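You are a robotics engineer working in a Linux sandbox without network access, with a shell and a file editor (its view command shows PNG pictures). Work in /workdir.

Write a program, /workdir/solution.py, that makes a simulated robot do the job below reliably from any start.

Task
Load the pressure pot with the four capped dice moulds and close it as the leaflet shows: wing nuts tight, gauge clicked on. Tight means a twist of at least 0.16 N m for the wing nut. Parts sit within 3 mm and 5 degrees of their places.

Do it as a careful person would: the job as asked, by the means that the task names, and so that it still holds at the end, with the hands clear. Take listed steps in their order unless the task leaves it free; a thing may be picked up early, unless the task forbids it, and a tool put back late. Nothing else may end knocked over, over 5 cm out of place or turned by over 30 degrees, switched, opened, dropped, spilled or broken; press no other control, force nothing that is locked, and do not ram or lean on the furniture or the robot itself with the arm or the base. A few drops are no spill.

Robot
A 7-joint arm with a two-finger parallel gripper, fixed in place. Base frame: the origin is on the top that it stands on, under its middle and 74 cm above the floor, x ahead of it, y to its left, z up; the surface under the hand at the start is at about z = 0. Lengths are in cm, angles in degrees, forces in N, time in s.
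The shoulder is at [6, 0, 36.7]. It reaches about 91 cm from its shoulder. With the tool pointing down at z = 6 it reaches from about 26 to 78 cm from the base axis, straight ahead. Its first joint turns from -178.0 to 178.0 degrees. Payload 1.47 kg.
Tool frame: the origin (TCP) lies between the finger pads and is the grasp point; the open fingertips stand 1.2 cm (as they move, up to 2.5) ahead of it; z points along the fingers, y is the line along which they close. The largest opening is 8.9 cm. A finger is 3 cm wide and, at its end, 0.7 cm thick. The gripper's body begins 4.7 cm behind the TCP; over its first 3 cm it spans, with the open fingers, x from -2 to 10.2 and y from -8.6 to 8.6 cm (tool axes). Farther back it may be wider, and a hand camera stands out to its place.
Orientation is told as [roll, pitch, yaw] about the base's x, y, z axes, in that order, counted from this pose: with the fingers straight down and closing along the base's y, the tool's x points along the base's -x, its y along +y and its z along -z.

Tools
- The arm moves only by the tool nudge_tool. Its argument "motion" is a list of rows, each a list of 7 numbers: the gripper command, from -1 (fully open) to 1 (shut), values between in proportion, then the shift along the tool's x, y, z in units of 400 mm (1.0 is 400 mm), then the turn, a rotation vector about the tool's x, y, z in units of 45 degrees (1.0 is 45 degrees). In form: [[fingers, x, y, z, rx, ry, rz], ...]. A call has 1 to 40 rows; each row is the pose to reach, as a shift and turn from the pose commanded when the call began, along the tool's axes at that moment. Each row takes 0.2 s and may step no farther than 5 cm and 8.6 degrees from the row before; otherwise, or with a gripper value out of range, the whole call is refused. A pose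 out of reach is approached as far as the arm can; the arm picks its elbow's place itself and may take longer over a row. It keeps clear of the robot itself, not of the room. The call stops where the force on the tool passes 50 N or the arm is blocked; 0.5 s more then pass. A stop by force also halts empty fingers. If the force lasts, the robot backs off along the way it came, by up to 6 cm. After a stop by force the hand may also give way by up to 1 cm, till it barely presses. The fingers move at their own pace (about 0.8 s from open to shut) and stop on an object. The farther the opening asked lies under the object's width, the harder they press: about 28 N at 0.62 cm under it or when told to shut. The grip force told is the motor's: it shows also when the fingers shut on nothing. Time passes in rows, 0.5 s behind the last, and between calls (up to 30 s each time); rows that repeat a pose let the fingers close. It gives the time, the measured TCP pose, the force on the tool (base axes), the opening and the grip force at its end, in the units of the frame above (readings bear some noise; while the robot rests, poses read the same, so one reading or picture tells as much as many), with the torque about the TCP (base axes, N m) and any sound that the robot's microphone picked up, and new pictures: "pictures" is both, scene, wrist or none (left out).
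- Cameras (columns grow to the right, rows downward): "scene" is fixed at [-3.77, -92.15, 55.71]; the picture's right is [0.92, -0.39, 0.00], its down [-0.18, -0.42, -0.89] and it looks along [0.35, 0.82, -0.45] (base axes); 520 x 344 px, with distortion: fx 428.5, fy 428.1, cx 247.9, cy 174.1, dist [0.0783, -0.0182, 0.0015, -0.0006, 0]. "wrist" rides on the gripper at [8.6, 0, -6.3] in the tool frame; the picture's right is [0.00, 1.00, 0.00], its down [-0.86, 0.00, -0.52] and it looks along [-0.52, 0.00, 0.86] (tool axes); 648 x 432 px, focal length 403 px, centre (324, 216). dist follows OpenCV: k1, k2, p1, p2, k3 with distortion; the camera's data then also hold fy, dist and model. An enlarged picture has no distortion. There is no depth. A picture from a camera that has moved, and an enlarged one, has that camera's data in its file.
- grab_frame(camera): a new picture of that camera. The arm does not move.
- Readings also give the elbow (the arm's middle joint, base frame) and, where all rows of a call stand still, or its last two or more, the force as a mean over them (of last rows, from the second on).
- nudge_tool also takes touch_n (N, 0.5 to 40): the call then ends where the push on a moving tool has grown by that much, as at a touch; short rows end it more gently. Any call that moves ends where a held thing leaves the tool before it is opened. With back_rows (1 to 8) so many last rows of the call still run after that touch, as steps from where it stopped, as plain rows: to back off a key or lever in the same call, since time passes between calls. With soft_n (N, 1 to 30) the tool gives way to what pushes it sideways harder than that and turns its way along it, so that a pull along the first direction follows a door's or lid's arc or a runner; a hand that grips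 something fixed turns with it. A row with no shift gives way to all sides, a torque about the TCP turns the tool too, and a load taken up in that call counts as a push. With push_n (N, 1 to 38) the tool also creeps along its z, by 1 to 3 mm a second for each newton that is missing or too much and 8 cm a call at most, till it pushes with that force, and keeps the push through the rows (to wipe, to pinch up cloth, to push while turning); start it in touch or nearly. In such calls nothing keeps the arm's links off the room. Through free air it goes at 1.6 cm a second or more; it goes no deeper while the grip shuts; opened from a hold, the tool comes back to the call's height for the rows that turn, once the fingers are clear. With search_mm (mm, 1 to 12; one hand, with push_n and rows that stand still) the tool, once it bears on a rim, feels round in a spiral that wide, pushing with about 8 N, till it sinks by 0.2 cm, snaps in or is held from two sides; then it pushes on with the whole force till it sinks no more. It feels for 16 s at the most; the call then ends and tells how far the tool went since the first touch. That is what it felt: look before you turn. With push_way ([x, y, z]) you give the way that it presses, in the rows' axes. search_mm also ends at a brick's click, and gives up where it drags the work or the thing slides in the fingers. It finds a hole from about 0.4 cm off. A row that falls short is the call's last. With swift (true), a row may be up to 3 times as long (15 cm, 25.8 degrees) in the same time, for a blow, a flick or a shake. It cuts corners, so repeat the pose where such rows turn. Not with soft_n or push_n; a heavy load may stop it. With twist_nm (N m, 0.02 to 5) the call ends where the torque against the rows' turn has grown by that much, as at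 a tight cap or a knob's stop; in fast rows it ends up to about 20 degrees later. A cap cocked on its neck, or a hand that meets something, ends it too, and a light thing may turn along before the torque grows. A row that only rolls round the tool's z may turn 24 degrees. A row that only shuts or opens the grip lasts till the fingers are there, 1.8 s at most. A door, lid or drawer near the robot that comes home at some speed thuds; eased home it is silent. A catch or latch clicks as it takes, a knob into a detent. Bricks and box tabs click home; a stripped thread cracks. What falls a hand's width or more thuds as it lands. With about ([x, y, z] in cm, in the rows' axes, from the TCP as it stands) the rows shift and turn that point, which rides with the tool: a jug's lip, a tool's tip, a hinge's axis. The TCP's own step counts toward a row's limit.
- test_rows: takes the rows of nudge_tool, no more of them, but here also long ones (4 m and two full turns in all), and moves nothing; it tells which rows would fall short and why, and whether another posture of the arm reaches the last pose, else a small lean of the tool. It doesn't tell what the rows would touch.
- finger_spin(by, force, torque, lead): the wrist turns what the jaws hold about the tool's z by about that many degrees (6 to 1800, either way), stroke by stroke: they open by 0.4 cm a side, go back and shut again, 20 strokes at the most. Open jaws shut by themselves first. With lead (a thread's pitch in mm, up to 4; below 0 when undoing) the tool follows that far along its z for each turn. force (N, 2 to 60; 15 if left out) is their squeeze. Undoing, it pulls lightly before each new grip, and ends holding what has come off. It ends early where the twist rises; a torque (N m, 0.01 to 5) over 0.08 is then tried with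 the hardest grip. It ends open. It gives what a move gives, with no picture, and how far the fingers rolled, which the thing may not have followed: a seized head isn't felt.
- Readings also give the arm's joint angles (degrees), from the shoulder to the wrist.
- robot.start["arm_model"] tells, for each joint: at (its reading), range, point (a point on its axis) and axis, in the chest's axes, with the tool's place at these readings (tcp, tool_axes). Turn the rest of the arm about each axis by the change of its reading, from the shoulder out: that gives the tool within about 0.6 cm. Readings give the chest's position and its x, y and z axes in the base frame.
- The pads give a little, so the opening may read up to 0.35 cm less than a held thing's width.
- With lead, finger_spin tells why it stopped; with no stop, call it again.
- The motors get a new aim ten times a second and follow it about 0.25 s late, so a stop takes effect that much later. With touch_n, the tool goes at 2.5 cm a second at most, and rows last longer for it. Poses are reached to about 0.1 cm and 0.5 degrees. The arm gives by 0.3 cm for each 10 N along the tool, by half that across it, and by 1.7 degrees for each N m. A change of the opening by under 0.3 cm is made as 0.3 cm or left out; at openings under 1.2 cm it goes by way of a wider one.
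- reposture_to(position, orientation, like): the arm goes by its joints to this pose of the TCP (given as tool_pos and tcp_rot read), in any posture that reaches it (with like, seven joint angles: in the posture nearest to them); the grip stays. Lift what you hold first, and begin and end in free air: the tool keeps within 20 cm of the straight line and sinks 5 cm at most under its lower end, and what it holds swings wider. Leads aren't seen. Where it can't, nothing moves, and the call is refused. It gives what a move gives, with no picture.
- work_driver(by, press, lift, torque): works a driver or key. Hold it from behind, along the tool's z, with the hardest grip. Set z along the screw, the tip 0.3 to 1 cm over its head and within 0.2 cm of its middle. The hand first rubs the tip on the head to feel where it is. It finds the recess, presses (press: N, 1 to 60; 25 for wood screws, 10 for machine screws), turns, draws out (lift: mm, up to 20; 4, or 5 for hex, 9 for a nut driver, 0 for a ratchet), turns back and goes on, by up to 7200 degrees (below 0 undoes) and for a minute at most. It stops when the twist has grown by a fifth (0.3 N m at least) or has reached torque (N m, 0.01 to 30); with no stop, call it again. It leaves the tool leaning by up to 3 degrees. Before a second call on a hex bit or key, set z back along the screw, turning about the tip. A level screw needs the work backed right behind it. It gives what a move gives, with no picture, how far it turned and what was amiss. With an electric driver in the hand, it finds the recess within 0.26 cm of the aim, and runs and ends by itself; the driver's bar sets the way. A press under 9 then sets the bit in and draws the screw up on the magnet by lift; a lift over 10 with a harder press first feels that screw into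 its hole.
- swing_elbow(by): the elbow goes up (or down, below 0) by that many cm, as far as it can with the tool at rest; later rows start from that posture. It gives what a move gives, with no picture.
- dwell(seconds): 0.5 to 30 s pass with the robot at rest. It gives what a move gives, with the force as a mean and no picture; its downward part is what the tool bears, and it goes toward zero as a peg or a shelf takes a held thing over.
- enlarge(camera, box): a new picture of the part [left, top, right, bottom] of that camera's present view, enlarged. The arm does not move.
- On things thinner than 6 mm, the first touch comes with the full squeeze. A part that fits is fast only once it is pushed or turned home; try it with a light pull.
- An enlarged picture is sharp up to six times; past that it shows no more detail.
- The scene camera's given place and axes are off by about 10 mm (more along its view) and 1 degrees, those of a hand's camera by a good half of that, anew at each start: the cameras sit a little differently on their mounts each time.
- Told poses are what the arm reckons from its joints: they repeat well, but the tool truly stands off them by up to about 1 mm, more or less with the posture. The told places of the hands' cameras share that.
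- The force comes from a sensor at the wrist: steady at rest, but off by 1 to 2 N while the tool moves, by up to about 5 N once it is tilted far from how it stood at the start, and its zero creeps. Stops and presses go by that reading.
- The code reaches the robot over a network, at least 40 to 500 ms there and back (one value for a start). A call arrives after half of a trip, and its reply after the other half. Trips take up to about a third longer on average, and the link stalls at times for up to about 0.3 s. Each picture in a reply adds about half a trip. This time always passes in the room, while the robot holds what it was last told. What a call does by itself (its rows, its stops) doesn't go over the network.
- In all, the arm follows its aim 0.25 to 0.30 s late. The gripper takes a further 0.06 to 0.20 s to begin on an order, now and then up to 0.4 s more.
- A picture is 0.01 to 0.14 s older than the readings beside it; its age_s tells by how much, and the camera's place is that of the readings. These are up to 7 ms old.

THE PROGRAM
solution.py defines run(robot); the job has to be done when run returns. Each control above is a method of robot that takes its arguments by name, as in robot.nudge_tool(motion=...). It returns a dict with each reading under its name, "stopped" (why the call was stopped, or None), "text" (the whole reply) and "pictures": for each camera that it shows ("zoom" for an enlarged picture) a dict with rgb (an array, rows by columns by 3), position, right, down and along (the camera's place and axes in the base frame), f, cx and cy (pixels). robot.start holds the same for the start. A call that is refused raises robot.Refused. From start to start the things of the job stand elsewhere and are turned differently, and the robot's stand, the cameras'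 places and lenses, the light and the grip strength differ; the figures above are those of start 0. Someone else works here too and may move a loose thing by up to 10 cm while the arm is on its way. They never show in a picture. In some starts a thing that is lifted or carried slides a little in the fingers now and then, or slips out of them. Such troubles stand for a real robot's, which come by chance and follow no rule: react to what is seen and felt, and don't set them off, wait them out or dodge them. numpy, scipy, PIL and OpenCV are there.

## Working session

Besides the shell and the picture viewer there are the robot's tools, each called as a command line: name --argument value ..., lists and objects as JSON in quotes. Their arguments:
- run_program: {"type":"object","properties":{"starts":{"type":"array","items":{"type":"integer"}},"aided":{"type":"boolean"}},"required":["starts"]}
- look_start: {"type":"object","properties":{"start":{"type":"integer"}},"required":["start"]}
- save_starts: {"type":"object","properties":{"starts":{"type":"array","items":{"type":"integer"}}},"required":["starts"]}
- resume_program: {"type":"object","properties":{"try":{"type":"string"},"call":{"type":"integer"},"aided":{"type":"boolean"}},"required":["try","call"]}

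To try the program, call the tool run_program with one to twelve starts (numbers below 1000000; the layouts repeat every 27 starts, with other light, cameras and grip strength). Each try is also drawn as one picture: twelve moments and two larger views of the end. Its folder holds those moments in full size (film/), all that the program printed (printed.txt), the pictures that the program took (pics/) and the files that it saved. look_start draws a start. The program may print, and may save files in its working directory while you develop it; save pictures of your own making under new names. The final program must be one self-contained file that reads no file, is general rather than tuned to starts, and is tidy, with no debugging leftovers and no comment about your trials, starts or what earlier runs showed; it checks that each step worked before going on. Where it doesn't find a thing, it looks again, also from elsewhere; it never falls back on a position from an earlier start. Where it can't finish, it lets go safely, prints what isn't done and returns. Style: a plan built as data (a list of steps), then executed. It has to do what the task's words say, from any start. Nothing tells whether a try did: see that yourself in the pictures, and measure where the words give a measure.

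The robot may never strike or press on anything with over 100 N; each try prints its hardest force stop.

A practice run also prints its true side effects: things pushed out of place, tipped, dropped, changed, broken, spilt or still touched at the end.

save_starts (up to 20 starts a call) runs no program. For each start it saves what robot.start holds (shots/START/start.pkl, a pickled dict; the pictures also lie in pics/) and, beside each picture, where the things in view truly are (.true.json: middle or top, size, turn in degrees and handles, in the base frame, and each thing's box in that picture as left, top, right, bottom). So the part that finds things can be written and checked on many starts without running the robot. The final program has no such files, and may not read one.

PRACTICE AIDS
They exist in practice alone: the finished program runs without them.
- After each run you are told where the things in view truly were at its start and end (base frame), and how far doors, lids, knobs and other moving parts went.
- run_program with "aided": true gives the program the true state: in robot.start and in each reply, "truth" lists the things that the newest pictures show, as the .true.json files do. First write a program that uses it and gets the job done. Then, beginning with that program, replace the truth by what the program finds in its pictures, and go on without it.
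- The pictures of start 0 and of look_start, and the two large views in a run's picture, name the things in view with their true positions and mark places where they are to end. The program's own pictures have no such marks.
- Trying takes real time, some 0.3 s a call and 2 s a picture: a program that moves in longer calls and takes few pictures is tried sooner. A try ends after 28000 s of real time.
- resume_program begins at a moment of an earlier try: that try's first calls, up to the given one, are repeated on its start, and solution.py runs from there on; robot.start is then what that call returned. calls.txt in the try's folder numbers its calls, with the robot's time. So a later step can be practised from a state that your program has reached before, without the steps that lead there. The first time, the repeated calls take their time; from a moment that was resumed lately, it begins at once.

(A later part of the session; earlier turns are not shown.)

run_program --starts '[100,101,102,103,104,105,106,107,108,109,110,111]'

```text
start 100: the program ran to its end; ended at 2161 s after 1179 calls; force stops 0; side effects: none; picture: runs/040_start100/film.png
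truly, at the start (base frame, cm): mould carrier middle [22.5, 11.0, 4.2], turned -90.0 degrees; mould cap middle [35.7, 39.2, 0.9], turned 79.0 degrees; mould cap middle [38.3, 18.0, 1.9], turned 54.0 degrees; dice mould middle [30.4, 25.1, 2.5], turned 46.0 degrees; mould cap middle [48.1, 26.2, 1.4], turned -78.0 degrees; dice mould middle [38.0, 28.1, 2.5], turned 113.0 degrees; mould cap middle [34.6, -26.9, 1.9], turned 115.0 degrees; pot cover middle [36.9, -51.5, 3.5], turned -172.0 degrees; wing nut middle [21.1, -29.9, 2.1], turned 62.0 degrees; wing nut middle [11.7, -25.9, 1.3], turned 31.0 degrees; wing nut middle [10.9, -48.2, 1.1], turned 100.0 degrees; wing nut middle [16.9, -52.5, 2.1], turned -58.0 degrees; pressure gauge middle [42.6, -4.8, 2.9], turned 68.0 degrees; pot leaflet middle [58.5, -10.0, 13.3], turned -90.0 degrees; pressure pot middle [26.5, -10.0, 6.0], turned -90.0 degrees; blue carrying board middle [30.0, -10.0, 0.5], turned -90.0 degrees
truly, at the end (base frame, cm): pot cover middle [26.6, -9.9, 11.3], turned -90.0 degrees; wing nut middle [20.2, -16.3, 10.5], turned -142.0 degrees; wing nut middle [32.9, -3.6, 10.5], turned -174.0 degrees; wing nut middle [20.1, -3.6, 10.5], turned -54.0 degrees; wing nut middle [32.9, -16.3, 10.5], turned -55.0 degrees; pressure gauge middle [26.6, -9.9, 14.3], turned -90.0 degrees; pressure pot middle [26.5, -10.0, 6.0], turned -90.0 degrees; blue carrying board middle [30.0, -10.0, 0.5], turned -90.0 degrees; pot leaflet middle [58.5, -10.0, 13.3], turned -90.0 degrees
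cap 2: it is no longer where it was
The pot is loaded and closed.

start 101: the program ran to its end; ended at 2450 s after 1275 calls; force stops 0; side effects: none; picture: runs/040_start101/film.png
truly, at the start (base frame, cm): mould carrier middle [22.5, 21.0, 4.2], turned -90.0 degrees; dice mould middle [18.5, 39.5, 2.5], turned 90.0 degrees; mould cap middle [38.4, 41.1, 1.9], turned 173.0 degrees; dice mould middle [18.5, 32.1, 2.5], turned 90.0 degrees; mould cap middle [38.6, 27.0, 1.9], turned 161.0 degrees; dice mould middle [32.0, 32.2, 2.5], turned 91.0 degrees; mould cap middle [47.9, 33.7, 1.5], turned -41.0 degrees; dice mould middle [26.0, 32.1, 2.5], turned 90.0 degrees; pot cover middle [39.4, -39.2, 3.5], turned -122.0 degrees; wing nut middle [18.9, -15.8, 2.1], turned -71.0 degrees; wing nut middle [12.0, -14.7, 1.6], turned -173.0 degrees; wing nut middle [9.9, -33.1, 0.7], turned -101.0 degrees; wing nut middle [10.9, -43.8, 0.8], turned -90.0 degrees; pressure gauge middle [32.0, -20.0, 2.9], turned -35.0 degrees; pot leaflet middle [59.9, -2.0, 13.3], turned -91.0 degrees; pressure pot middle [26.5, 0.0, 6.0], turned -90.0 degrees
truly, at the end (base frame, cm): pot cover middle [26.6, 0.0, 11.3], turned -91.0 degrees; wing nut middle [32.8, -6.4, 10.5], turned 71.0 degrees; wing nut middle [32.9, 6.4, 10.5], turned -154.0 degrees; wing nut middle [20.1, -6.3, 10.5], turned -152.0 degrees; wing nut middle [20.2, 6.4, 10.5], turned 73.0 degrees; pressure gauge middle [26.6, 0.0, 14.3], turned -90.0 degrees; pressure pot middle [26.5, 0.0, 6.0], turned -90.0 degrees; blue carrying board middle [30.0, 0.0, 0.5], turned -90.0 degrees; pot leaflet middle [59.9, -2.0, 13.3], turned -91.0 degrees
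mould 2: something is in its way
The pot is loaded and closed.

start 102: the program ran to its end; ended at 2049 s after 1156 calls; force stops 0; side effects: none; picture: runs/040_start102/film.png
truly, at the start (base frame, cm): mould carrier middle [22.5, 11.0, 4.2], turned -90.0 degrees; dice mould middle [18.5, 29.5, 2.5], turned 90.0 degrees; mould cap middle [37.5, 29.5, 1.9], turned 90.0 degrees; dice mould middle [18.5, 22.1, 2.5], turned 90.0 degrees; mould cap middle [37.5, 22.1, 1.9], turned 90.0 degrees; dice mould middle [28.6, 25.2, 2.5], turned 47.0 degrees; mould cap middle [41.9, 13.7, 1.9], turned -102.0 degrees; dice mould middle [36.3, 37.7, 1.5], turned -136.0 degrees; mould cap middle [42.4, -0.8, 1.9], turned -174.0 degrees; pot cover middle [38.6, -49.5, 3.5], turned -171.0 degrees; wing nut middle [21.0, -43.6, 2.1], turned -154.0 degrees; wing nut middle [41.3, -32.8, 2.1], turned -13.0 degrees; pressure gauge middle [44.5, -10.6, 2.9], turned 30.0 degrees; pressure pot middle [26.5, -10.0, 6.0], turned -90.0 degrees
truly, at the end (base frame, cm): pot cover middle [26.6, -10.1, 11.3], turned -90.0 degrees; wing nut middle [20.2, -16.4, 10.5], turned 46.0 degrees; wing nut middle [32.9, -3.7, 10.5], turned -98.0 degrees; wing nut middle [20.2, -3.7, 10.5], turned 121.0 degrees; wing nut middle [32.9, -16.4, 10.5], turned -95.0 degrees; pressure gauge middle [26.6, -10.1, 14.3], turned -90.0 degrees; pressure pot middle [26.6, -10.0, 6.0], turned -90.0 degrees; blue carrying board middle [30.0, -10.0, 0.5], turned -90.0 degrees; pot leaflet middle [58.5, -10.0, 13.3], turned -90.0 degrees
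carrier: it has slipped out of the fingers
mould 1: it has slipped out of the fingers
The pot is loaded and closed.

start 103: the program ran to its end; ended at 2058 s after 1107 calls; force stops 0; side effects: none; picture: runs/040_start103/film.png
truly, at the start (base frame, cm): mould carrier middle [22.5, 11.0, 4.2], turned -90.0 degrees; dice mould middle [18.5, 29.5, 2.5], turned 90.0 degrees; mould cap middle [37.6, 38.9, 0.9], turned 126.0 degrees; dice mould middle [18.5, 22.1, 2.5], turned 90.0 degrees; mould cap middle [36.3, 22.4, 1.9], turned 44.0 degrees; dice mould middle [31.8, 29.2, 2.5], turned 105.0 degrees; mould cap middle [44.9, 33.6, 1.9], turned -115.0 degrees; dice mould middle [34.5, 15.8, 2.5], turned -11.0 degrees; mould cap middle [44.0, 5.9, 1.9], turned -14.0 degrees; pot cover middle [37.2, -51.3, 3.5], turned -69.0 degrees; wing nut middle [15.2, -27.0, 2.1], turned 52.0 degrees; wing nut middle [8.8, -34.3, 1.1], turned 30.0 degrees; wing nut middle [16.7, -40.3, 2.1], turned -161.0 degrees; wing nut middle [30.0, -32.7, 2.1], turned 90.0 degrees; pressure gauge middle [43.9, -14.6, 2.9], turned 50.0 degrees; pot leaflet middle [58.8, -10.6, 13.3], turned -92.0 degrees
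truly, at the end (base frame, cm): pot cover middle [26.5, -10.1, 11.3], turned -90.0 degrees; wing nut middle [32.9, -16.3, 10.5], turned -175.0 degrees; wing nut middle [20.1, -16.4, 10.5], turned -147.0 degrees; wing nut middle [32.8, -3.6, 10.5], turned 26.0 degrees; wing nut middle [20.1, -3.7, 10.5], turned 128.0 degrees; pressure gauge middle [26.5, -10.1, 14.3], turned -89.0 degrees; pressure pot middle [26.5, -10.0, 6.0], turned -90.0 degrees; blue carrying board middle [30.0, -10.0, 0.5], turned -90.0 degrees; pot leaflet middle [58.8, -10.6, 13.3], turned -92.0 degrees
mould 4: it is no longer where it was
The pot is loaded and closed.

start 104: the program ran to its end; ended at 2026 s after 1078 calls; force stops 0; side effects: none; picture: runs/040_start104/film.png
truly, at the start (base frame, cm): mould carrier middle [22.5, 31.0, 4.2], turned -90.0 degrees; dice mould middle [18.5, 49.5, 2.5], turned 90.0 degrees; mould cap middle [33.6, 59.4, 0.9], turned 131.0 degrees; dice mould middle [18.5, 42.1, 2.5], turned 90.0 degrees; mould cap middle [37.8, 50.2, 1.9], turned -41.0 degrees; dice mould middle [33.8, 35.6, 2.5], turned -41.0 degrees; mould cap middle [46.1, 46.8, 1.9], turned 70.0 degrees; dice mould middle [25.5, 44.2, 2.5], turned -108.0 degrees; mould cap middle [44.3, 29.3, 1.9], turned 171.0 degrees; pot cover middle [38.3, -32.3, 3.5], turned -8.0 degrees; wing nut middle [20.4, -35.3, 1.3], turned -57.0 degrees; pressure gauge middle [28.4, -8.9, 2.9], turned -48.0 degrees; pressure pot middle [26.5, 10.0, 6.0], turned -90.0 degrees; blue carrying board middle [30.0, 10.0, 0.5], turned -90.0 degrees; pot leaflet middle [59.4, 7.5, 13.3], turned -90.0 degrees
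truly, at the end (base frame, cm): pot cover middle [26.5, 10.0, 11.3], turned -90.0 degrees; wing nut middle [32.8, 3.7, 10.5], turned 93.0 degrees; wing nut middle [20.1, 16.4, 10.5], turned 89.0 degrees; wing nut middle [32.8, 16.4, 10.5], turned 153.0 degrees; wing nut middle [20.1, 3.7, 10.5], turned 141.0 degrees; pressure gauge middle [26.5, 10.0, 14.3], turned -91.0 degrees; pressure pot middle [26.5, 10.0, 6.0], turned -90.0 degrees; blue carrying board middle [30.0, 10.1, 0.5], turned -90.0 degrees; pot leaflet middle [59.4, 7.5, 13.3], turned -90.0 degrees
The pot is loaded and closed.

start 105: the program ran to its end; ended at 2047 s after 1087 calls; force stops 0; side effects: none; picture: runs/040_start105/film.png
truly, at the start (base frame, cm): mould carrier middle [22.5, 11.0, 4.2], turned -90.0 degrees; dice mould middle [18.5, 29.5, 2.5], turned 90.0 degrees; mould cap middle [37.5, 29.5, 1.9], turned 90.0 degrees; dice mould middle [18.5, 22.1, 2.5], turned 90.0 degrees; mould cap middle [37.5, 22.1, 1.9], turned 90.0 degrees; dice mould middle [26.0, 29.5, 2.5], turned 90.0 degrees; mould cap middle [46.1, 23.2, 1.9], turned -73.0 degrees; dice mould middle [30.5, 23.7, 2.5], turned -87.0 degrees; mould cap middle [40.4, 2.4, 1.9], turned -179.0 degrees; pot cover middle [33.2, -48.9, 3.5], turned -175.0 degrees; wing nut middle [16.6, -25.2, 2.1], turned -121.0 degrees; wing nut middle [9.3, -28.8, 1.1], turned 81.0 degrees; wing nut middle [17.6, -36.7, 2.1], turned -151.0 degrees; wing nut middle [26.2, -27.1, 2.1], turned -120.0 degrees; pressure gauge middle [42.8, -9.7, 2.9], turned -2.0 degrees; pot leaflet middle [58.6, -13.8, 13.3], turned -90.0 degrees
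truly, at the end (base frame, cm): pot cover middle [26.6, -10.0, 11.2], turned -90.0 degrees; wing nut middle [20.2, -3.6, 10.5], turned -66.0 degrees; wing nut middle [20.1, -16.4, 10.5], turned -129.0 degrees; wing nut middle [32.9, -3.7, 10.5], turned 106.0 degrees; wing nut middle [32.9, -16.4, 10.5], turned 116.0 degrees; pressure gauge middle [26.6, -10.0, 14.3], turned -91.0 degrees; pressure pot middle [26.5, -10.0, 6.0], turned -90.0 degrees; blue carrying board middle [30.0, -10.0, 0.5], turned -90.0 degrees; pot leaflet middle [58.6, -13.8, 13.3], turned -90.0 degrees
mould 2: it is no longer where it was
The pot is loaded and closed.

start 106: the program ran to its end; ended at 6059 s after 3860 calls; force stops 0; side effects: none; picture: runs/040_start106/film.png
truly, at the start (base frame, cm): mould carrier middle [22.5, 11.0, 4.2], turned -90.0 degrees; dice mould middle [18.5, 29.5, 2.5], turned 90.0 degrees; mould cap middle [32.3, 35.5, 1.1], turned 136.0 degrees; dice mould middle [18.5, 22.1, 2.5], turned 90.0 degrees; mould cap middle [34.8, 15.2, 1.9], turned -89.0 degrees; dice mould middle [28.3, 26.3, 2.5], turned 12.0 degrees; mould cap middle [44.2, 28.0, 1.9], turned 93.0 degrees; dice mould middle [38.5, 20.9, 2.5], turned -80.0 degrees; mould cap middle [41.6, -15.0, 1.9], turned 15.0 degrees; pot cover middle [43.9, -45.3, 3.5], turned 169.0 degrees; wing nut middle [10.7, -48.3, 0.8], turned -95.0 degrees; wing nut middle [9.1, -33.8, 1.1], turned -22.0 degrees; wing nut middle [11.2, -38.8, 1.1], turned 172.0 degrees; wing nut middle [18.2, -50.5, 2.1], turned -30.0 degrees; pressure gauge middle [42.2, -7.2, 2.9], turned 61.0 degrees; pot leaflet middle [59.7, -6.2, 13.3], turned -89.0 degrees
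truly, at the end (base frame, cm): pot cover middle [26.8, -9.9, 11.3], turned -91.0 degrees; wing nut middle [20.5, -3.5, 10.5], turned -62.0 degrees; wing nut middle [37.8, 10.0, 2.1], turned 0.0 degrees; wing nut middle [33.2, -3.7, 10.5], turned 35.0 degrees; wing nut middle [33.0, -16.4, 10.5], turned -113.0 degrees; pressure gauge middle [42.2, -7.2, 2.9], turned 61.0 degrees; blue carrying board middle [30.2, -10.0, 0.5], turned -90.0 degrees; pressure pot middle [26.8, -9.9, 6.0], turned -91.0 degrees; pot leaflet middle [59.7, -6.2, 13.3], turned -89.0 degrees
wing nut 3: it does not sit in its place
wing nut 3: it has slipped out of the fingers
wing nut 3: it has slipped out of the fingers
wing nut 3: it does not go in
wing nut 3: it does not go in
wing nut 3: it does not go in
wing nut 3: it does not go in
wing nut 3: it does not go in
wing nut 3: it has slipped out of the fingers
wing nut 3: it does not go in
wing nut 3: it has slipped out of the fingers
wing nut 3: it does not go in
wing nut 3: it has slipped out of the fingers
wing nut 3: it does not go in
wing nut 3: it has slipped out of the fingers
wing nut 3: it does not go in
Not done: wing nut 3, wing nut 4, gauge.

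start 107: the program ran to its end; ended at 2449 s after 1192 calls; force stops 0; side effects: none; picture: runs/040_start107/film.png
truly, at the start (base frame, cm): mould carrier middle [22.5, 41.0, 4.2], turned -90.0 degrees; dice mould middle [18.5, 59.5, 2.5], turned 90.0 degrees; mould cap middle [36.9, 61.8, 1.9], turned 96.0 degrees; dice mould middle [18.5, 52.1, 2.5], turned 90.0 degrees; mould cap middle [35.5, 53.8, 1.9], turned -73.0 degrees; dice mould middle [26.0, 59.5, 2.5], turned 90.0 degrees; mould cap middle [46.7, 51.5, 1.9], turned 80.0 degrees; dice mould middle [32.1, 68.8, 1.5], turned 172.0 degrees; mould cap middle [44.8, 40.4, 1.9], turned 59.0 degrees; pot cover middle [41.2, -18.2, 3.5], turned -109.0 degrees; pressure gauge middle [41.6, 27.6, 2.9], turned -2.0 degrees; pressure pot middle [26.5, 20.0, 6.0], turned -90.0 degrees; blue carrying board middle [30.0, 20.0, 0.5], turned -90.0 degrees
truly, at the end (base frame, cm): pot cover middle [26.6, 20.0, 11.3], turned -91.0 degrees; wing nut middle [32.9, 26.3, 10.5], turned -129.0 degrees; wing nut middle [20.2, 26.4, 10.5], turned -53.0 degrees; wing nut middle [32.8, 13.6, 10.5], turned 60.0 degrees; wing nut middle [20.1, 13.7, 10.5], turned -130.0 degrees; pressure gauge middle [26.6, 20.0, 14.3], turned -91.0 degrees; pressure pot middle [26.5, 20.0, 6.0], turned -90.0 degrees; blue carrying board middle [30.0, 20.0, 0.5], turned -90.0 degrees; pot leaflet middle [59.1, 19.8, 13.3], turned -88.0 degrees
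wing nut 3: there is no way to it
The pot is loaded and closed.

start 108: the program ran to its end; ended at 2467 s after 1273 calls; force stops 0; side effects: none; picture: runs/040_start108/film.png
truly, at the start (base frame, cm): mould carrier middle [22.5, 21.0, 4.2], turned -90.0 degrees; mould cap middle [37.5, 39.5, 1.9], turned 90.0 degrees; dice mould middle [18.5, 32.1, 2.5], turned 90.0 degrees; mould cap middle [33.7, 46.9, 0.9], turned 66.0 degrees; dice mould middle [26.0, 39.5, 2.5], turned 90.0 degrees; mould cap middle [44.7, 34.1, 1.9], turned -40.0 degrees; dice mould middle [28.2, 33.4, 2.5], turned 135.0 degrees; mould cap middle [41.1, 2.6, 1.9], turned -138.0 degrees; pot cover middle [42.8, -37.9, 3.5], turned 91.0 degrees; wing nut middle [9.1, -14.2, 1.1], turned 66.0 degrees; wing nut middle [24.7, -34.6, 2.1], turned -49.0 degrees; wing nut middle [8.3, -26.2, 1.1], turned 103.0 degrees; wing nut middle [20.4, -42.9, 2.1], turned -58.0 degrees; pressure gauge middle [33.6, -17.0, 2.9], turned 106.0 degrees; pressure pot middle [26.5, 0.0, 6.0], turned -90.0 degrees; blue carrying board middle [30.0, 0.0, 0.5], turned -90.0 degrees
truly, at the end (base frame, cm): pot cover middle [26.5, 0.2, 11.3], turned -90.0 degrees; wing nut middle [32.8, 6.4, 10.5], turned -160.0 degrees; wing nut middle [20.1, 6.4, 10.5], turned 83.0 degrees; wing nut middle [20.1, -6.3, 10.5], turned -159.0 degrees; wing nut middle [32.8, -6.3, 10.5], turned 9.0 degrees; pressure gauge middle [26.5, 0.2, 14.3], turned -90.0 degrees; pressure pot middle [26.5, 0.1, 6.0], turned -90.0 degrees; blue carrying board middle [30.0, 0.0, 0.5], turned -90.0 degrees; pot leaflet middle [59.4, 3.4, 13.3], turned -89.0 degrees
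cap 4: it does not go in
gauge: it has not snapped in
The pot is loaded and closed.

start 109: the program ran to its end; ended at 1792 s after 1104 calls; force stops 0; side effects: none; picture: runs/040_start109/film.png
truly, at the start (base frame, cm): mould carrier middle [22.5, 1.0, 4.2], turned -90.0 degrees; dice mould middle [18.5, 19.5, 2.5], turned 90.0 degrees; mould cap middle [35.0, 26.3, 0.9], turned 134.0 degrees; dice mould middle [18.5, 12.1, 2.5], turned 90.0 degrees; mould cap middle [33.8, 9.9, 1.9], turned 18.0 degrees; dice mould middle [30.0, 18.1, 2.5], turned 74.0 degrees; mould cap middle [43.6, 16.2, 1.9], turned -152.0 degrees; dice mould middle [26.0, 12.1, 2.5], turned 90.0 degrees; mould cap middle [42.6, -6.9, 1.9], turned 17.0 degrees; pot cover middle [37.5, -57.5, 3.5], turned -35.0 degrees; wing nut middle [11.4, -41.1, 1.1], turned -107.0 degrees; wing nut middle [9.7, -35.3, 1.1], turned -47.0 degrees; wing nut middle [25.1, -33.8, 2.1], turned 16.0 degrees; wing nut middle [15.4, -61.5, 2.1], turned -124.0 degrees; pressure gauge middle [41.7, -17.4, 2.9], turned 86.0 degrees; pot leaflet middle [58.5, -20.0, 13.3], turned -90.0 degrees
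truly, at the end (base frame, cm): pot cover middle [26.6, -20.0, 11.3], turned -90.0 degrees; wing nut middle [20.2, -26.4, 10.5], turned 51.0 degrees; wing nut middle [32.9, -13.6, 10.5], turned 44.0 degrees; wing nut middle [32.9, -26.4, 10.5], turned -77.0 degrees; wing nut middle [20.2, -13.7, 10.5], turned -132.0 degrees; pressure gauge middle [26.6, -20.0, 14.3], turned -91.0 degrees; pressure pot middle [26.5, -20.0, 6.0], turned -90.0 degrees; blue carrying board middle [30.1, -20.0, 0.5], turned -90.0 degrees; pot leaflet middle [58.5, -20.0, 13.3], turned -90.0 degrees
The pot is loaded and closed.

start 110: the program ran to its end; ended at 2146 s after 1218 calls; force stops 0; side effects: none; picture: runs/040_start110/film.png
truly, at the start (base frame, cm): mould carrier middle [22.5, 11.0, 4.2], turned -90.0 degrees; mould cap middle [34.0, 32.6, 1.9], turned -169.0 degrees; mould cap middle [34.7, 21.4, 1.9], turned 30.0 degrees; dice mould middle [38.5, 39.2, 1.5], turned 150.0 degrees; mould cap middle [45.4, 33.4, 1.9], turned 6.0 degrees; dice mould middle [26.0, 22.1, 2.5], turned 90.0 degrees; mould cap middle [44.8, -19.0, 1.9], turned 81.0 degrees; pot cover middle [39.6, -48.0, 3.5], turned -42.0 degrees; wing nut middle [11.3, -43.9, 1.1], turned -82.0 degrees; wing nut middle [9.3, -30.2, 1.1], turned 137.0 degrees; wing nut middle [15.0, -30.3, 2.1], turned -75.0 degrees; wing nut middle [19.3, -56.6, 0.7], turned -4.0 degrees; pressure gauge middle [43.7, -8.5, 2.9], turned 34.0 degrees; pressure pot middle [26.5, -10.0, 6.0], turned -90.0 degrees; blue carrying board middle [30.0, -10.0, 0.5], turned -90.0 degrees; pot leaflet middle [59.1, -6.2, 13.3], turned -91.0 degrees
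truly, at the end (base frame, cm): pot cover middle [26.6, -10.0, 11.3], turned -90.0 degrees; wing nut middle [32.9, -3.6, 10.5], turned 77.0 degrees; wing nut middle [20.1, -3.6, 10.5], turned -64.0 degrees; wing nut middle [32.9, -16.3, 10.5], turned 108.0 degrees; wing nut middle [20.2, -16.3, 10.5], turned 60.0 degrees; pressure gauge middle [26.6, -10.0, 14.3], turned -91.0 degrees; pressure pot middle [26.5, -10.0, 6.0], turned -90.0 degrees; blue carrying board middle [30.0, -10.0, 0.5], turned -90.0 degrees; pot leaflet middle [59.1, -6.2, 13.3], turned -91.0 degrees
mould 3: the jaws did not close on it
The pot is loaded and closed.

start 111: the program ran to its end; ended at 2393 s after 1393 calls; force stops 0; side effects: none; picture: runs/040_start111/film.png
truly, at the start (base frame, cm): mould carrier middle [22.5, 11.0, 4.2], turned -90.0 degrees; dice mould middle [18.5, 29.5, 2.5], turned 90.0 degrees; mould cap middle [35.1, 30.5, 1.9], turned -114.0 degrees; dice mould middle [18.5, 22.1, 2.5], turned 90.0 degrees; mould cap middle [37.5, 22.1, 1.9], turned 90.0 degrees; dice mould middle [26.0, 29.5, 2.5], turned 90.0 degrees; mould cap middle [44.1, 27.2, 1.9], turned 67.0 degrees; dice mould middle [29.2, 23.1, 2.5], turned -128.0 degrees; mould cap middle [36.7, 6.1, 1.9], turned -18.0 degrees; pot cover middle [38.4, -50.2, 3.5], turned -38.0 degrees; wing nut middle [19.0, -36.5, 2.1], turned -76.0 degrees; wing nut middle [8.9, -28.8, 1.1], turned 161.0 degrees; wing nut middle [15.7, -25.2, 2.1], turned -124.0 degrees; wing nut middle [18.2, -50.5, 2.1], turned -30.0 degrees; pressure gauge middle [38.3, -28.8, 2.9], turned -115.0 degrees; pressure pot middle [26.5, -10.0, 6.0], turned -90.0 degrees
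truly, at the end (base frame, cm): pot cover middle [26.6, -10.0, 11.3], turned -91.0 degrees; wing nut middle [20.2, -3.6, 10.5], turned -66.0 degrees; wing nut middle [20.1, -16.3, 10.5], turned 30.0 degrees; wing nut middle [32.9, -3.7, 10.5], turned 72.0 degrees; wing nut middle [32.8, -16.4, 10.5], turned 81.0 degrees; pressure gauge middle [26.6, -10.0, 14.3], turned -90.0 degrees; pressure pot middle [26.5, -10.0, 6.0], turned -90.0 degrees; blue carrying board middle [30.0, -10.0, 0.5], turned -90.0 degrees; pot leaflet middle [59.5, -9.5, 13.3], turned -88.0 degrees
mould 2: the jaws did not close on it
The pot is loaded and closed.
```

```bash
cd /workdir; md5sum solution.py final_v1.py; wc -l solution.py; ls runs/040_start106; cat runs/040_start106/printed.txt | head -80
```

```text
00ceb85e6c01fbe609fa4ea8b065cce1  solution.py
00ceb85e6c01fbe609fa4ea8b065cce1  final_v1.py
2092 solution.py
calls.txt
film
film.png
pics
printed.txt
solution.py
wing nut 3: it does not sit in its place
wing nut 3: it has slipped out of the fingers
wing nut 3: it has slipped out of the fingers
wing nut 3: it does not go in
wing nut 3: it does not go in
wing nut 3: it does not go in
wing nut 3: it does not go in
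wing nut 3: it does not go in
wing nut 3: it has slipped out of the fingers
wing nut 3: it does not go in
wing nut 3: it has slipped out of the fingers
wing nut 3: it does not go in
wing nut 3: it has slipped out of the fingers
wing nut 3: it does not go in
wing nut 3: it has slipped out of the fingers
wing nut 3: it does not go in
Not done: wing nut 3, wing nut 4, gauge.
```

```bash
cd /workdir; for d in runs/040_start*; do echo "== $d"; cat $d/printed.txt | head -30; done
```

```text
== runs/040_start100
cap 2: it is no longer where it was
The pot is loaded and closed.
== runs/040_start101
mould 2: something is in its way
The pot is loaded and closed.
== runs/040_start102
carrier: it has slipped out of the fingers
mould 1: it has slipped out of the fingers
The pot is loaded and closed.
== runs/040_start103
mould 4: it is no longer where it was
The pot is loaded and closed.
== runs/040_start104
The pot is loaded and closed.
== runs/040_start105
mould 2: it is no longer where it was
The pot is loaded and closed.
== runs/040_start106
wing nut 3: it does not sit in its place
wing nut 3: it has slipped out of the fingers
wing nut 3: it has slipped out of the fingers
wing nut 3: it does not go in
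wing nut 3: it does not go in
wing nut 3: it does not go in
wing nut 3: it does not go in
wing nut 3: it does not go in
wing nut 3: it has slipped out of the fingers
wing nut 3: it does not go in
wing nut 3: it has slipped out of the fingers
wing nut 3: it does not go in
wing nut 3: it has slipped out of the fingers
wing nut 3: it does not go in
wing nut 3: it has slipped out of the fingers
wing nut 3: it does not go in
Not done: wing nut 3, wing nut 4, gauge.
== runs/040_start107
wing nut 3: there is no way to it
The pot is loaded and closed.
== runs/040_start108
cap 4: it does not go in
gauge: it has not snapped in
The pot is loaded and closed.
== runs/040_start109
The pot is loaded and closed.
== runs/040_start110
mould 3: the jaws did not close on it
The pot is loaded and closed.
== runs/040_start111
mould 2: the jaws did not close on it
The pot is loaded and closed.
```

View /workdir/runs/040_start106/film.png

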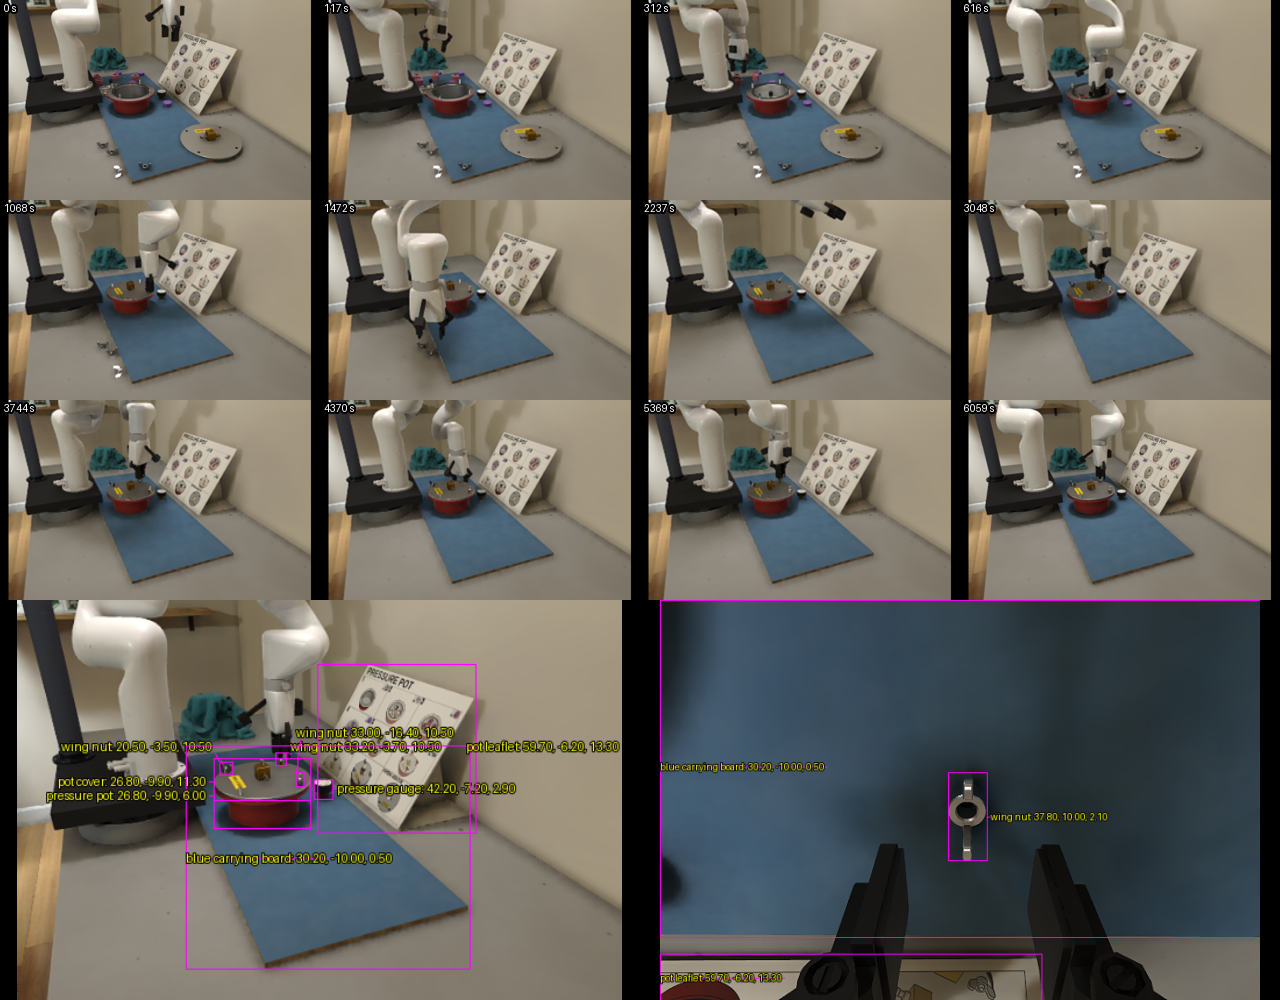

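```bash
cd /workdir; wc -l runs/040_start106/calls.txt; ls runs/040_start106/pics | wc -l; ls runs/040_start106/film; grep -n "finger_spin" runs/040_start106/calls.txt | cut -c1-260 | head -60
```

```text
3840 runs/040_start106/calls.txt
768
00_0s.png
01_117s.png
02_312s.png
03_616s.png
04_1068s.png
05_1472s.png
06_2237s.png
07_3048s.png
08_3744s.png
09_4370s.png
10_5369s.png
11_6059s.png
```

```bash
cd /workdir; grep -n "does not sit in its place" solution.py; grep -n "^class \|^def \|    def " solution.py | sed -n 1,260p
```

```text
2016:        raise Trouble("it does not sit in its place")
23:class Trouble(Exception):
27:class Slip(Trouble):
30:    def __init__(self, load):
37:def shift(x=0.0, y=0.0, z=0.0):
43:def turn(axis, angle):
49:def placed(pose, position):
55:def inverse(pose):
59:def apply(pose, points):
63:def unit(vector):
67:def wrap(angle, period=360.0):
71:def bearing(vector):
75:def angle_between(a, b):
79:def tilt_of(pose):
83:def turn_vector(pose):
87:def righting(axis, toward=Z):
93:def upright(pose):
97:def apart(a, b):
111:class Tube:
119:    def gap(self, points):
125:    def hides(self, points, rays):
129:        def span(radius):
144:    def skin(self):
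150:class Hull:
153:    def __init__(self, corners):
157:    def gap(self, points):
160:    def hides(self, points, rays):
166:    def skin(self):
170:def box(xs, ys, zs):
178:def stroke(a, b, tint=ANY, pitch=0.14):
185:def outline(corners, tint=ANY, pitch=0.14, closed=True):
189:def circle(radius, z, tint=ANY, at=(0, 0)):
196:class Wall:
204:    def edges(self, eye):
217:class Shape:
229:    def __post_init__(self):
235:    def edges(self, eye):
242:    def hides(self, points, rays):
245:    def gap(self, points):
250:class Thing:
259:    def middle(self):
263:    def skin(self):
267:    def underside(self):
272:    def bounds(self):
278:    def gap(self, points):
281:    def hides(self, points, eye):
287:def diagonals(radius):
355:def tip_reach(opening):
361:def hand_shape(opening):
393:def hand_at(pose, opening):
397:def gaps(points, things, slack=0.0, within=3.0):
410:def clearance(points, things):
423:def turns(axis, angles):
427:def forward(joints):
443:def postures(pose, step=3.0):
484:class View:
487:    def __init__(self, picture, hand, mount):
498:    def camera(self):
502:    def eye(self):
505:    def from_hand(self):
511:    def project(self, points):
515:    def scale(self, point):
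519:    def within(self, pixels, margin=3):
523:    def slopes(self):
530:    def edge_maps(self, shrink):
543:    def edges(self, thing, blockers):
555:    def _in_line(self, other, thing):
560:    def seek(self, pixels, normals, tints, reach):
581:    def sweep(self, pixels, normals, scale, span):
598:def refine(thing, views, blockers=(), leeway=FREE, reaches=FINE, mount=False):
646:def locate(shape, views, middle, attitudes, blockers=(), span=1.0, leeway=FREE, tries=3):
656:def attitudes(shape, tilts):
671:def strain(joints):
680:def link_clearance(joints, things):
689:def chains(poses, things):
711:def passage(starts, ends):
718:class Router:
721:    def __init__(self, arm, goal, things):
728:    def _room(self, pose):
732:    def _is_clear(self, pose):
737:    def _burden(self, poses):
741:    def _risk(self, poses):
748:    def _leg_cost(self, start, end):
758:    def _station(self, joints, share, height, reach):
768:    def _stations(self):
781:    def way(self):
809:class Arm:
812:    def __init__(self, robot):
824:    def _read(self, reply):
838:    def load(self):
842:    def rest(self, seconds=0.5):
845:    def rows(self, goal, step=4.0, swing=8.0):
851:    def row(self, offset=(0, 0, 0), angles=(0, 0, 0)):
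855:    def run(self, rows, **options):
858:    def move(self, goal, step=4.0, **options):
862:    def settle(self, goal, tries=3):
870:    def lean(self, depth=0.0):
875:    def withdraw(self):
880:    def roll(self, angle, step, sink=0.0, **options):
886:    def twist(self):
890:    def can_move(self, *goals):
893:    def fingers(self, opening):
897:    def _view(self, picture):
904:    def view(self):
907:    def close_up(self, points, margin=0.8):
921:    def body(self):
926:    def _stride(self, start, end):
940:    def travel(self, goal, things):
950:    def go(self, poses, things, then=None):
968:    def aim(self, point, distance, heading, lean):
979:class Grip:
1006:class Hold:
1014:class Place:
1025:    def suits(self, side, period):
1028:    def poses(self, hold):
1035:def holds(shape, grip):
1058:def crowding(pose, opening, things):
1065:def reach_cost(poses, things):
1069:def cheapest(options):
1083:class Grasp:
1090:    def poses(self, thing):
1097:class Stance:
1104:    def poses(self, way, up):
1110:class GraspPlanner:
1113:    def __init__(self, thing, others, rise, tried):
1119:    def _tool(self, hold, side):
1122:    def _is_new(self, at):
1125:    def _shut_cost(self, hold, side):
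1129:    def _way_in(self, hold, side):
1140:    def _pick_reach(self, hold, side):
1143:    def _put_room(self, hold, place):
1154:    def _put_reach(self, hold, place):
1157:    def _costs(self, hold, side, place):
1165:    def grasp(self, places, grips, lean=180):
1178:    def place(self, hold, places):
1180:        def costs(place):
1185:    def _stances(self, frame):
1203:    def _stance_cost(self, stance):
1207:    def _path_cost(self, *way):
1214:    def _shove_costs(self, stance, way, up):
1224:    def shove(self, frame):
1245:def blurred(chart, cm):
1249:def gap_chart(thing, z):
1253:def log_colours(view, blur):
1257:def flatten(view, image, z, blockers):
1272:def hue_chart(views, hue, z, blockers):
1285:def edge_chart(view, z, blockers):
1294:def peaks(chart, least, spacing, count):
1304:def patches(chart, least_area):
1311:def find_board(views):
1323:def find_room(views, board):
1337:def find_round(shape, views, blockers, area, level=BOARD_TOP):
1356:def read_dial(gauge, views):
1364:def find_rough(shape, views, blockers, area, count, level=BOARD_TOP):
1387:def aligned(pose, like, period):
1393:def rested(thing, level):
1400:class Bench:
1403:    def __init__(self, arm, needed):
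1414:    def pot(self):
1418:    def anchor(self):
1422:    def things(self, *but):
1425:    def carry_along(self, thing, pose):
1431:    def look(self, points, distance, earlier=(), leans=(8, 25, 40, 55), margin=1.5, through=()):
1436:        def costs(pose, lean, farther):
1455:    def looks(self, thing, count, distance=None, views=(), **options):
1464:    def _sweep(self):
1475:    def _chart_room(self, views):
1482:    def _fit_pot(self, views, mount=False):
1493:    def _find_pot(self, views, area):
1517:    def follow_pot(self):
1522:    def pot_stands(self, view, *blockers):
1527:    def survey(self):
1542:    def _unclaimed(self, shape, area, things, z):
1547:    def _search(self, shape, count, views, area):
1556:    def _search_pot(self, shape):
1564:    def fit(self, thing, views, span):
1583:    def inspect(self, thing):
1598:    def find(self, shape):
1613:    def note_fall(self, thing):
1619:    def free_spot(self, thing):
1641:class Hand:
1644:    def __init__(self, arm, bench):
1649:    def rise(self, pose):
1654:    def planner(self, thing):
1657:    def spots(self, thing):
1665:    def grip(self, thing, grasp, views, place):
1697:    def take(self, thing, grasp, views, place):
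1711:    def shove(self, thing):
1737:    def _own_view(self):
1740:    def _note_grip(self):
1744:    def watch(self):
1760:    def carry(self, place):
1767:    def lower(self, pose, entry, play, force, jams):
1801:    def release(self, spare, rise):
1807:    def set_down(self, place=None):
1822:    def stand_clear(self):
1834:    def is_fast(self):
1843:    def _regrip(self, offset):
1854:    def _tighten(self, room, zero):
1864:    def screw(self, place, height):
1881:    def face(self, seat):
1892:    def click(self, seat):
1904:    def press(self, thing):
1917:class Step:
1949:class Job:
1950:    def __init__(self, robot):
1955:    def seat(self, step):
1958:    def seats(self, step):
1963:    def fetch(self, step):
1981:    def aim(self, step, place):
1995:    def sits(self, step, seen):
2002:    def see(self, step):
2018:    def put(self, step):
2026:    def hold_again(self, step):
2038:    def fit(self, step):
2067:    def do(self, step):
2088:def run(robot):
```

```bash
cd /workdir; sed -n 1915,2092p solution.py
```

```text
@dataclass(eq=False)
class Step:
    """A part to fit: what it goes on and its pose there.

    It meets that part at the entry's height over its seat, with some play, and slides on under some force.
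    A part that has to be fixed then rests short of its seat, by its travel.
    """
    name: str
    shape: Shape
    base: str
    seat: np.ndarray
    entry: float
    play: float = 0.14
    force: float = 2.5
    fixing: str = None
    travel: float = 0.0


# A step that comes up a second time is looked over, and only done again if its part has come off.
CAPPING = [Step(f"cap {k}", CAP, f"mould {k}", shift(z=MOULD.height - CAP_PLUG), CAP_PLUG) for k in range(1, 5)]
PLAN = [
    Step("carrier", CARRIER, "pot", shift(z=POT_FLOOR), POT_GASKET - POT_FLOOR, play=0.25, force=5),
    *(Step(f"mould {k}", MOULD, "carrier", shift(*at, CARRIER_FLOOR), RING_TOP - CARRIER_FLOOR)
      for k, at in enumerate(RINGS, 1)),
    *CAPPING,
    *CAPPING[:-1],
    Step("cover", COVER, "pot", shift(z=POT_GASKET), STUD_TOP - POT_GASKET, play=0.11, force=7),
    *(Step(f"wing nut {k}", NUT, "pot", shift(*STUDS[stud], COVER_LEVEL), STUD_TOP - COVER_LEVEL, force=4, fixing="screw", travel=0.8)
      for k, stud in enumerate((0, 2, 1, 3), 1)),
    Step("gauge", GAUGE, "cover", shift(z=BLOCK_TOP), 1.3, force=9, fixing="click", travel=0.1),
]


class Job:
    def __init__(self, robot):
        self.arm = Arm(robot)
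        self.bench = Bench(self.arm, Counter(step.shape for step in set(PLAN)))
        self.hand = Hand(self.arm, self.bench)

    def seat(self, step):
        return self.bench.seated[step.base].pose @ step.seat

    def seats(self, step):
        seat, screw = self.seat(step), step.fixing == "screw"
        return [Place(seat @ turn(Z, side), self.hand.rise(seat), None if screw else side, 180 * screw)
                for side in (GRIPS[step.shape][0].sides if step.shape is COVER else range(0, 360, 15))]

    def fetch(self, step):
        """Takes a part in a grasp that suits its seat, standing it up on the board first if need be."""
        hand, shape = self.hand, step.shape
        for _ in range(5):
            thing, views = self.bench.find(shape)
            planner = hand.planner(thing)
            choice = planner.grasp(self.seats(step), GRIPS[shape][:1], 21 if shape in (MOULD, CAP) else 1)
            if choice:
                hand.take(thing, choice[0], views, choice[1])
                return choice[1]
            choice = planner.grasp(hand.spots(thing), GRIPS[shape])
            if choice:
                hand.take(thing, choice[0], views, choice[1])
                hand.set_down(choice[1])
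            else:
                hand.shove(thing)
        raise Trouble("it does not come to stand upright")

    def aim(self, step, place):
        """Carries the part above its seat, looks at the seat once more and gives the pose for the part."""
        arm, bench, base = self.arm, self.bench, self.bench.seated[step.base]
        pose = self.hand.carry(place)
        if step.shape is COVER:
            return pose
        view = arm.close_up(Thing(step.shape, pose).skin, 1.0)
        seen = refine(replace(base), [view], bench.things(base, TABLE) + [arm.load], SHIFTED, (0.35, *FINE))
        if seen.score > 0.35 and apart(seen.pose, base.pose) < 0.6:
            return seen.pose @ inverse(base.pose) @ pose
        if not bench.pot_stands(arm.view(), arm.load):
            raise Trouble("the pot is not where it was")
        return pose

    def sits(self, step, seen):
        """Whether a part is seen on its seat, or on its way there if it is yet to be fixed."""
        off = inverse(self.seat(step)) @ seen.pose
        turned = not step.fixing and step.shape.period and abs(wrap(bearing(off[:3, 0]), step.shape.period)) > 4
        astray = np.linalg.norm(off[:2, 3]) > (0.8 if step.fixing else 0.5) or off[2, 3] > step.travel + 0.45
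        return seen.score > 0.3 and tilt_of(off) < 4.5 and not turned and not astray

    def see(self, step):
        """Looks at a fitted part and notes its pose; gives the views. One that is not on its seat is loose again."""
        bench, thing, views = self.bench, self.bench.seated[step.name], []
        spins = [thing.pose @ spin for spin in attitudes(step.shape, (0,))] if step.fixing else [thing.pose]
        for _ in range(2):
            views = bench.looks(thing, 2, views=views, leans=(8, 20, 30), margin=2.5)
            seen = locate(step.shape, views, thing.middle, spins, bench.things(thing, TABLE), 0.6, (0.3, 0.3, 0.5, 4, 4, 20))
            if self.sits(step, seen):
                pose = read_dial(seen, views) if step.shape is GAUGE else seen.pose
                level = (pose if step.fixing else self.seat(step))[2, 3]
                thing.pose, thing.score = placed(upright(pose), (*pose[:2, 3], level)), seen.score
                return views
        del bench.seated[step.name]
        bench.loose.insert(0, replace(seen, doubt=0.3))
        raise Trouble("it does not sit in its place")

    def put(self, step):
        """Brings a part onto its seat and keeps hold of it; gives its place."""
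        place = self.fetch(step)
        pose = self.aim(step, place)
        self.hand.lower(shift(z=step.travel) @ pose, step.entry - step.travel, step.play, step.force, 0 if step.fixing else 2)
        self.bench.seated[step.name] = Thing(step.shape, pose)
        return place

    def hold_again(self, step):
        """Takes hold of a part that is on its seat but not fixed yet; gives its place, which a nut may have turned past."""
        views, thing, twist = self.see(step), self.bench.seated[step.name], 180 * (step.fixing == "screw")
        places = [Place(thing.pose @ turn(Z, side + past), 5.0, side, twist, past / 180)
                  for side in GRIPS[step.shape][0].sides for past in range(0, twist or 1, 10)]
        choice = self.hand.planner(thing).grasp(places, GRIPS[step.shape][:1], 1)
        if not choice:
            self.hand.tried = []
            raise Trouble("there is no way to grasp it")
        self.hand.grip(thing, choice[0], views, choice[1])
        return choice[1]

    def fit(self, step):
        hand = self.hand
        if step.name not in self.bench.seated:
            place = self.put(step)
        else:
            place = step.fixing and self.hold_again(step)
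        thing, seat, fixed = self.bench.seated[step.name], self.seat(step), True
        try:
            if step.fixing == "screw":
                hand.screw(place, self.arm.load.pose[2, 3] - seat[2, 3])
            elif step.fixing == "click":
                fixed = hand.click(seat)
        finally:
            if self.arm.held:
                left = self.arm.load.pose
                thing.pose = placed(aligned(left, seat, step.shape.period), (*left[:2, 3], seat[2, 3]))
                hand.release(WING_ROOM if step.fixing else RELEASE, hand.rise(seat))
        if not fixed:
            hand.press(thing)
            raise Trouble("it has not snapped in")
        if step.fixing == "screw":
            self.bench.follow_pot()
            thing.pose = placed(thing.pose, self.seat(step)[:3, 3])
        self.see(step)
        if thing.pose[2, 3] > seat[2, 3] + 0.55:
            raise Trouble("it is not home")
        if step.shape is GAUGE and angle_between(thing.pose[:3, 0], seat[:3, 0]) > 3.5:
            raise Trouble("its dial is askew")

    def do(self, step):
        """Carries out a step, and begins it anew after any trouble; says whether it is done."""
        self.hand.tried = []
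        for attempt in range(16):
            try:
                self.arm.withdraw()
                if self.arm.held:
                    self.hand.set_down()
                if attempt % 4 == 3:
                    self.bench.survey()
                elif attempt or not self.bench.seated:
                    self.bench.follow_pot()
                self.fit(step)
                return True
            except Exception as trouble:
                print(f"{step.name}: {trouble}")
                if isinstance(trouble, Slip) and step.name not in self.bench.seated:
                    self.bench.note_fall(trouble.load)
        return False


def run(robot):
    job = Job(robot)
    left = dict.fromkeys(step.name for step in itertools.dropwhile(job.do, PLAN))
    job.hand.stand_clear()
    print(f"Not done: {', '.join(left)}." if left else "The pot is loaded and closed.")
```

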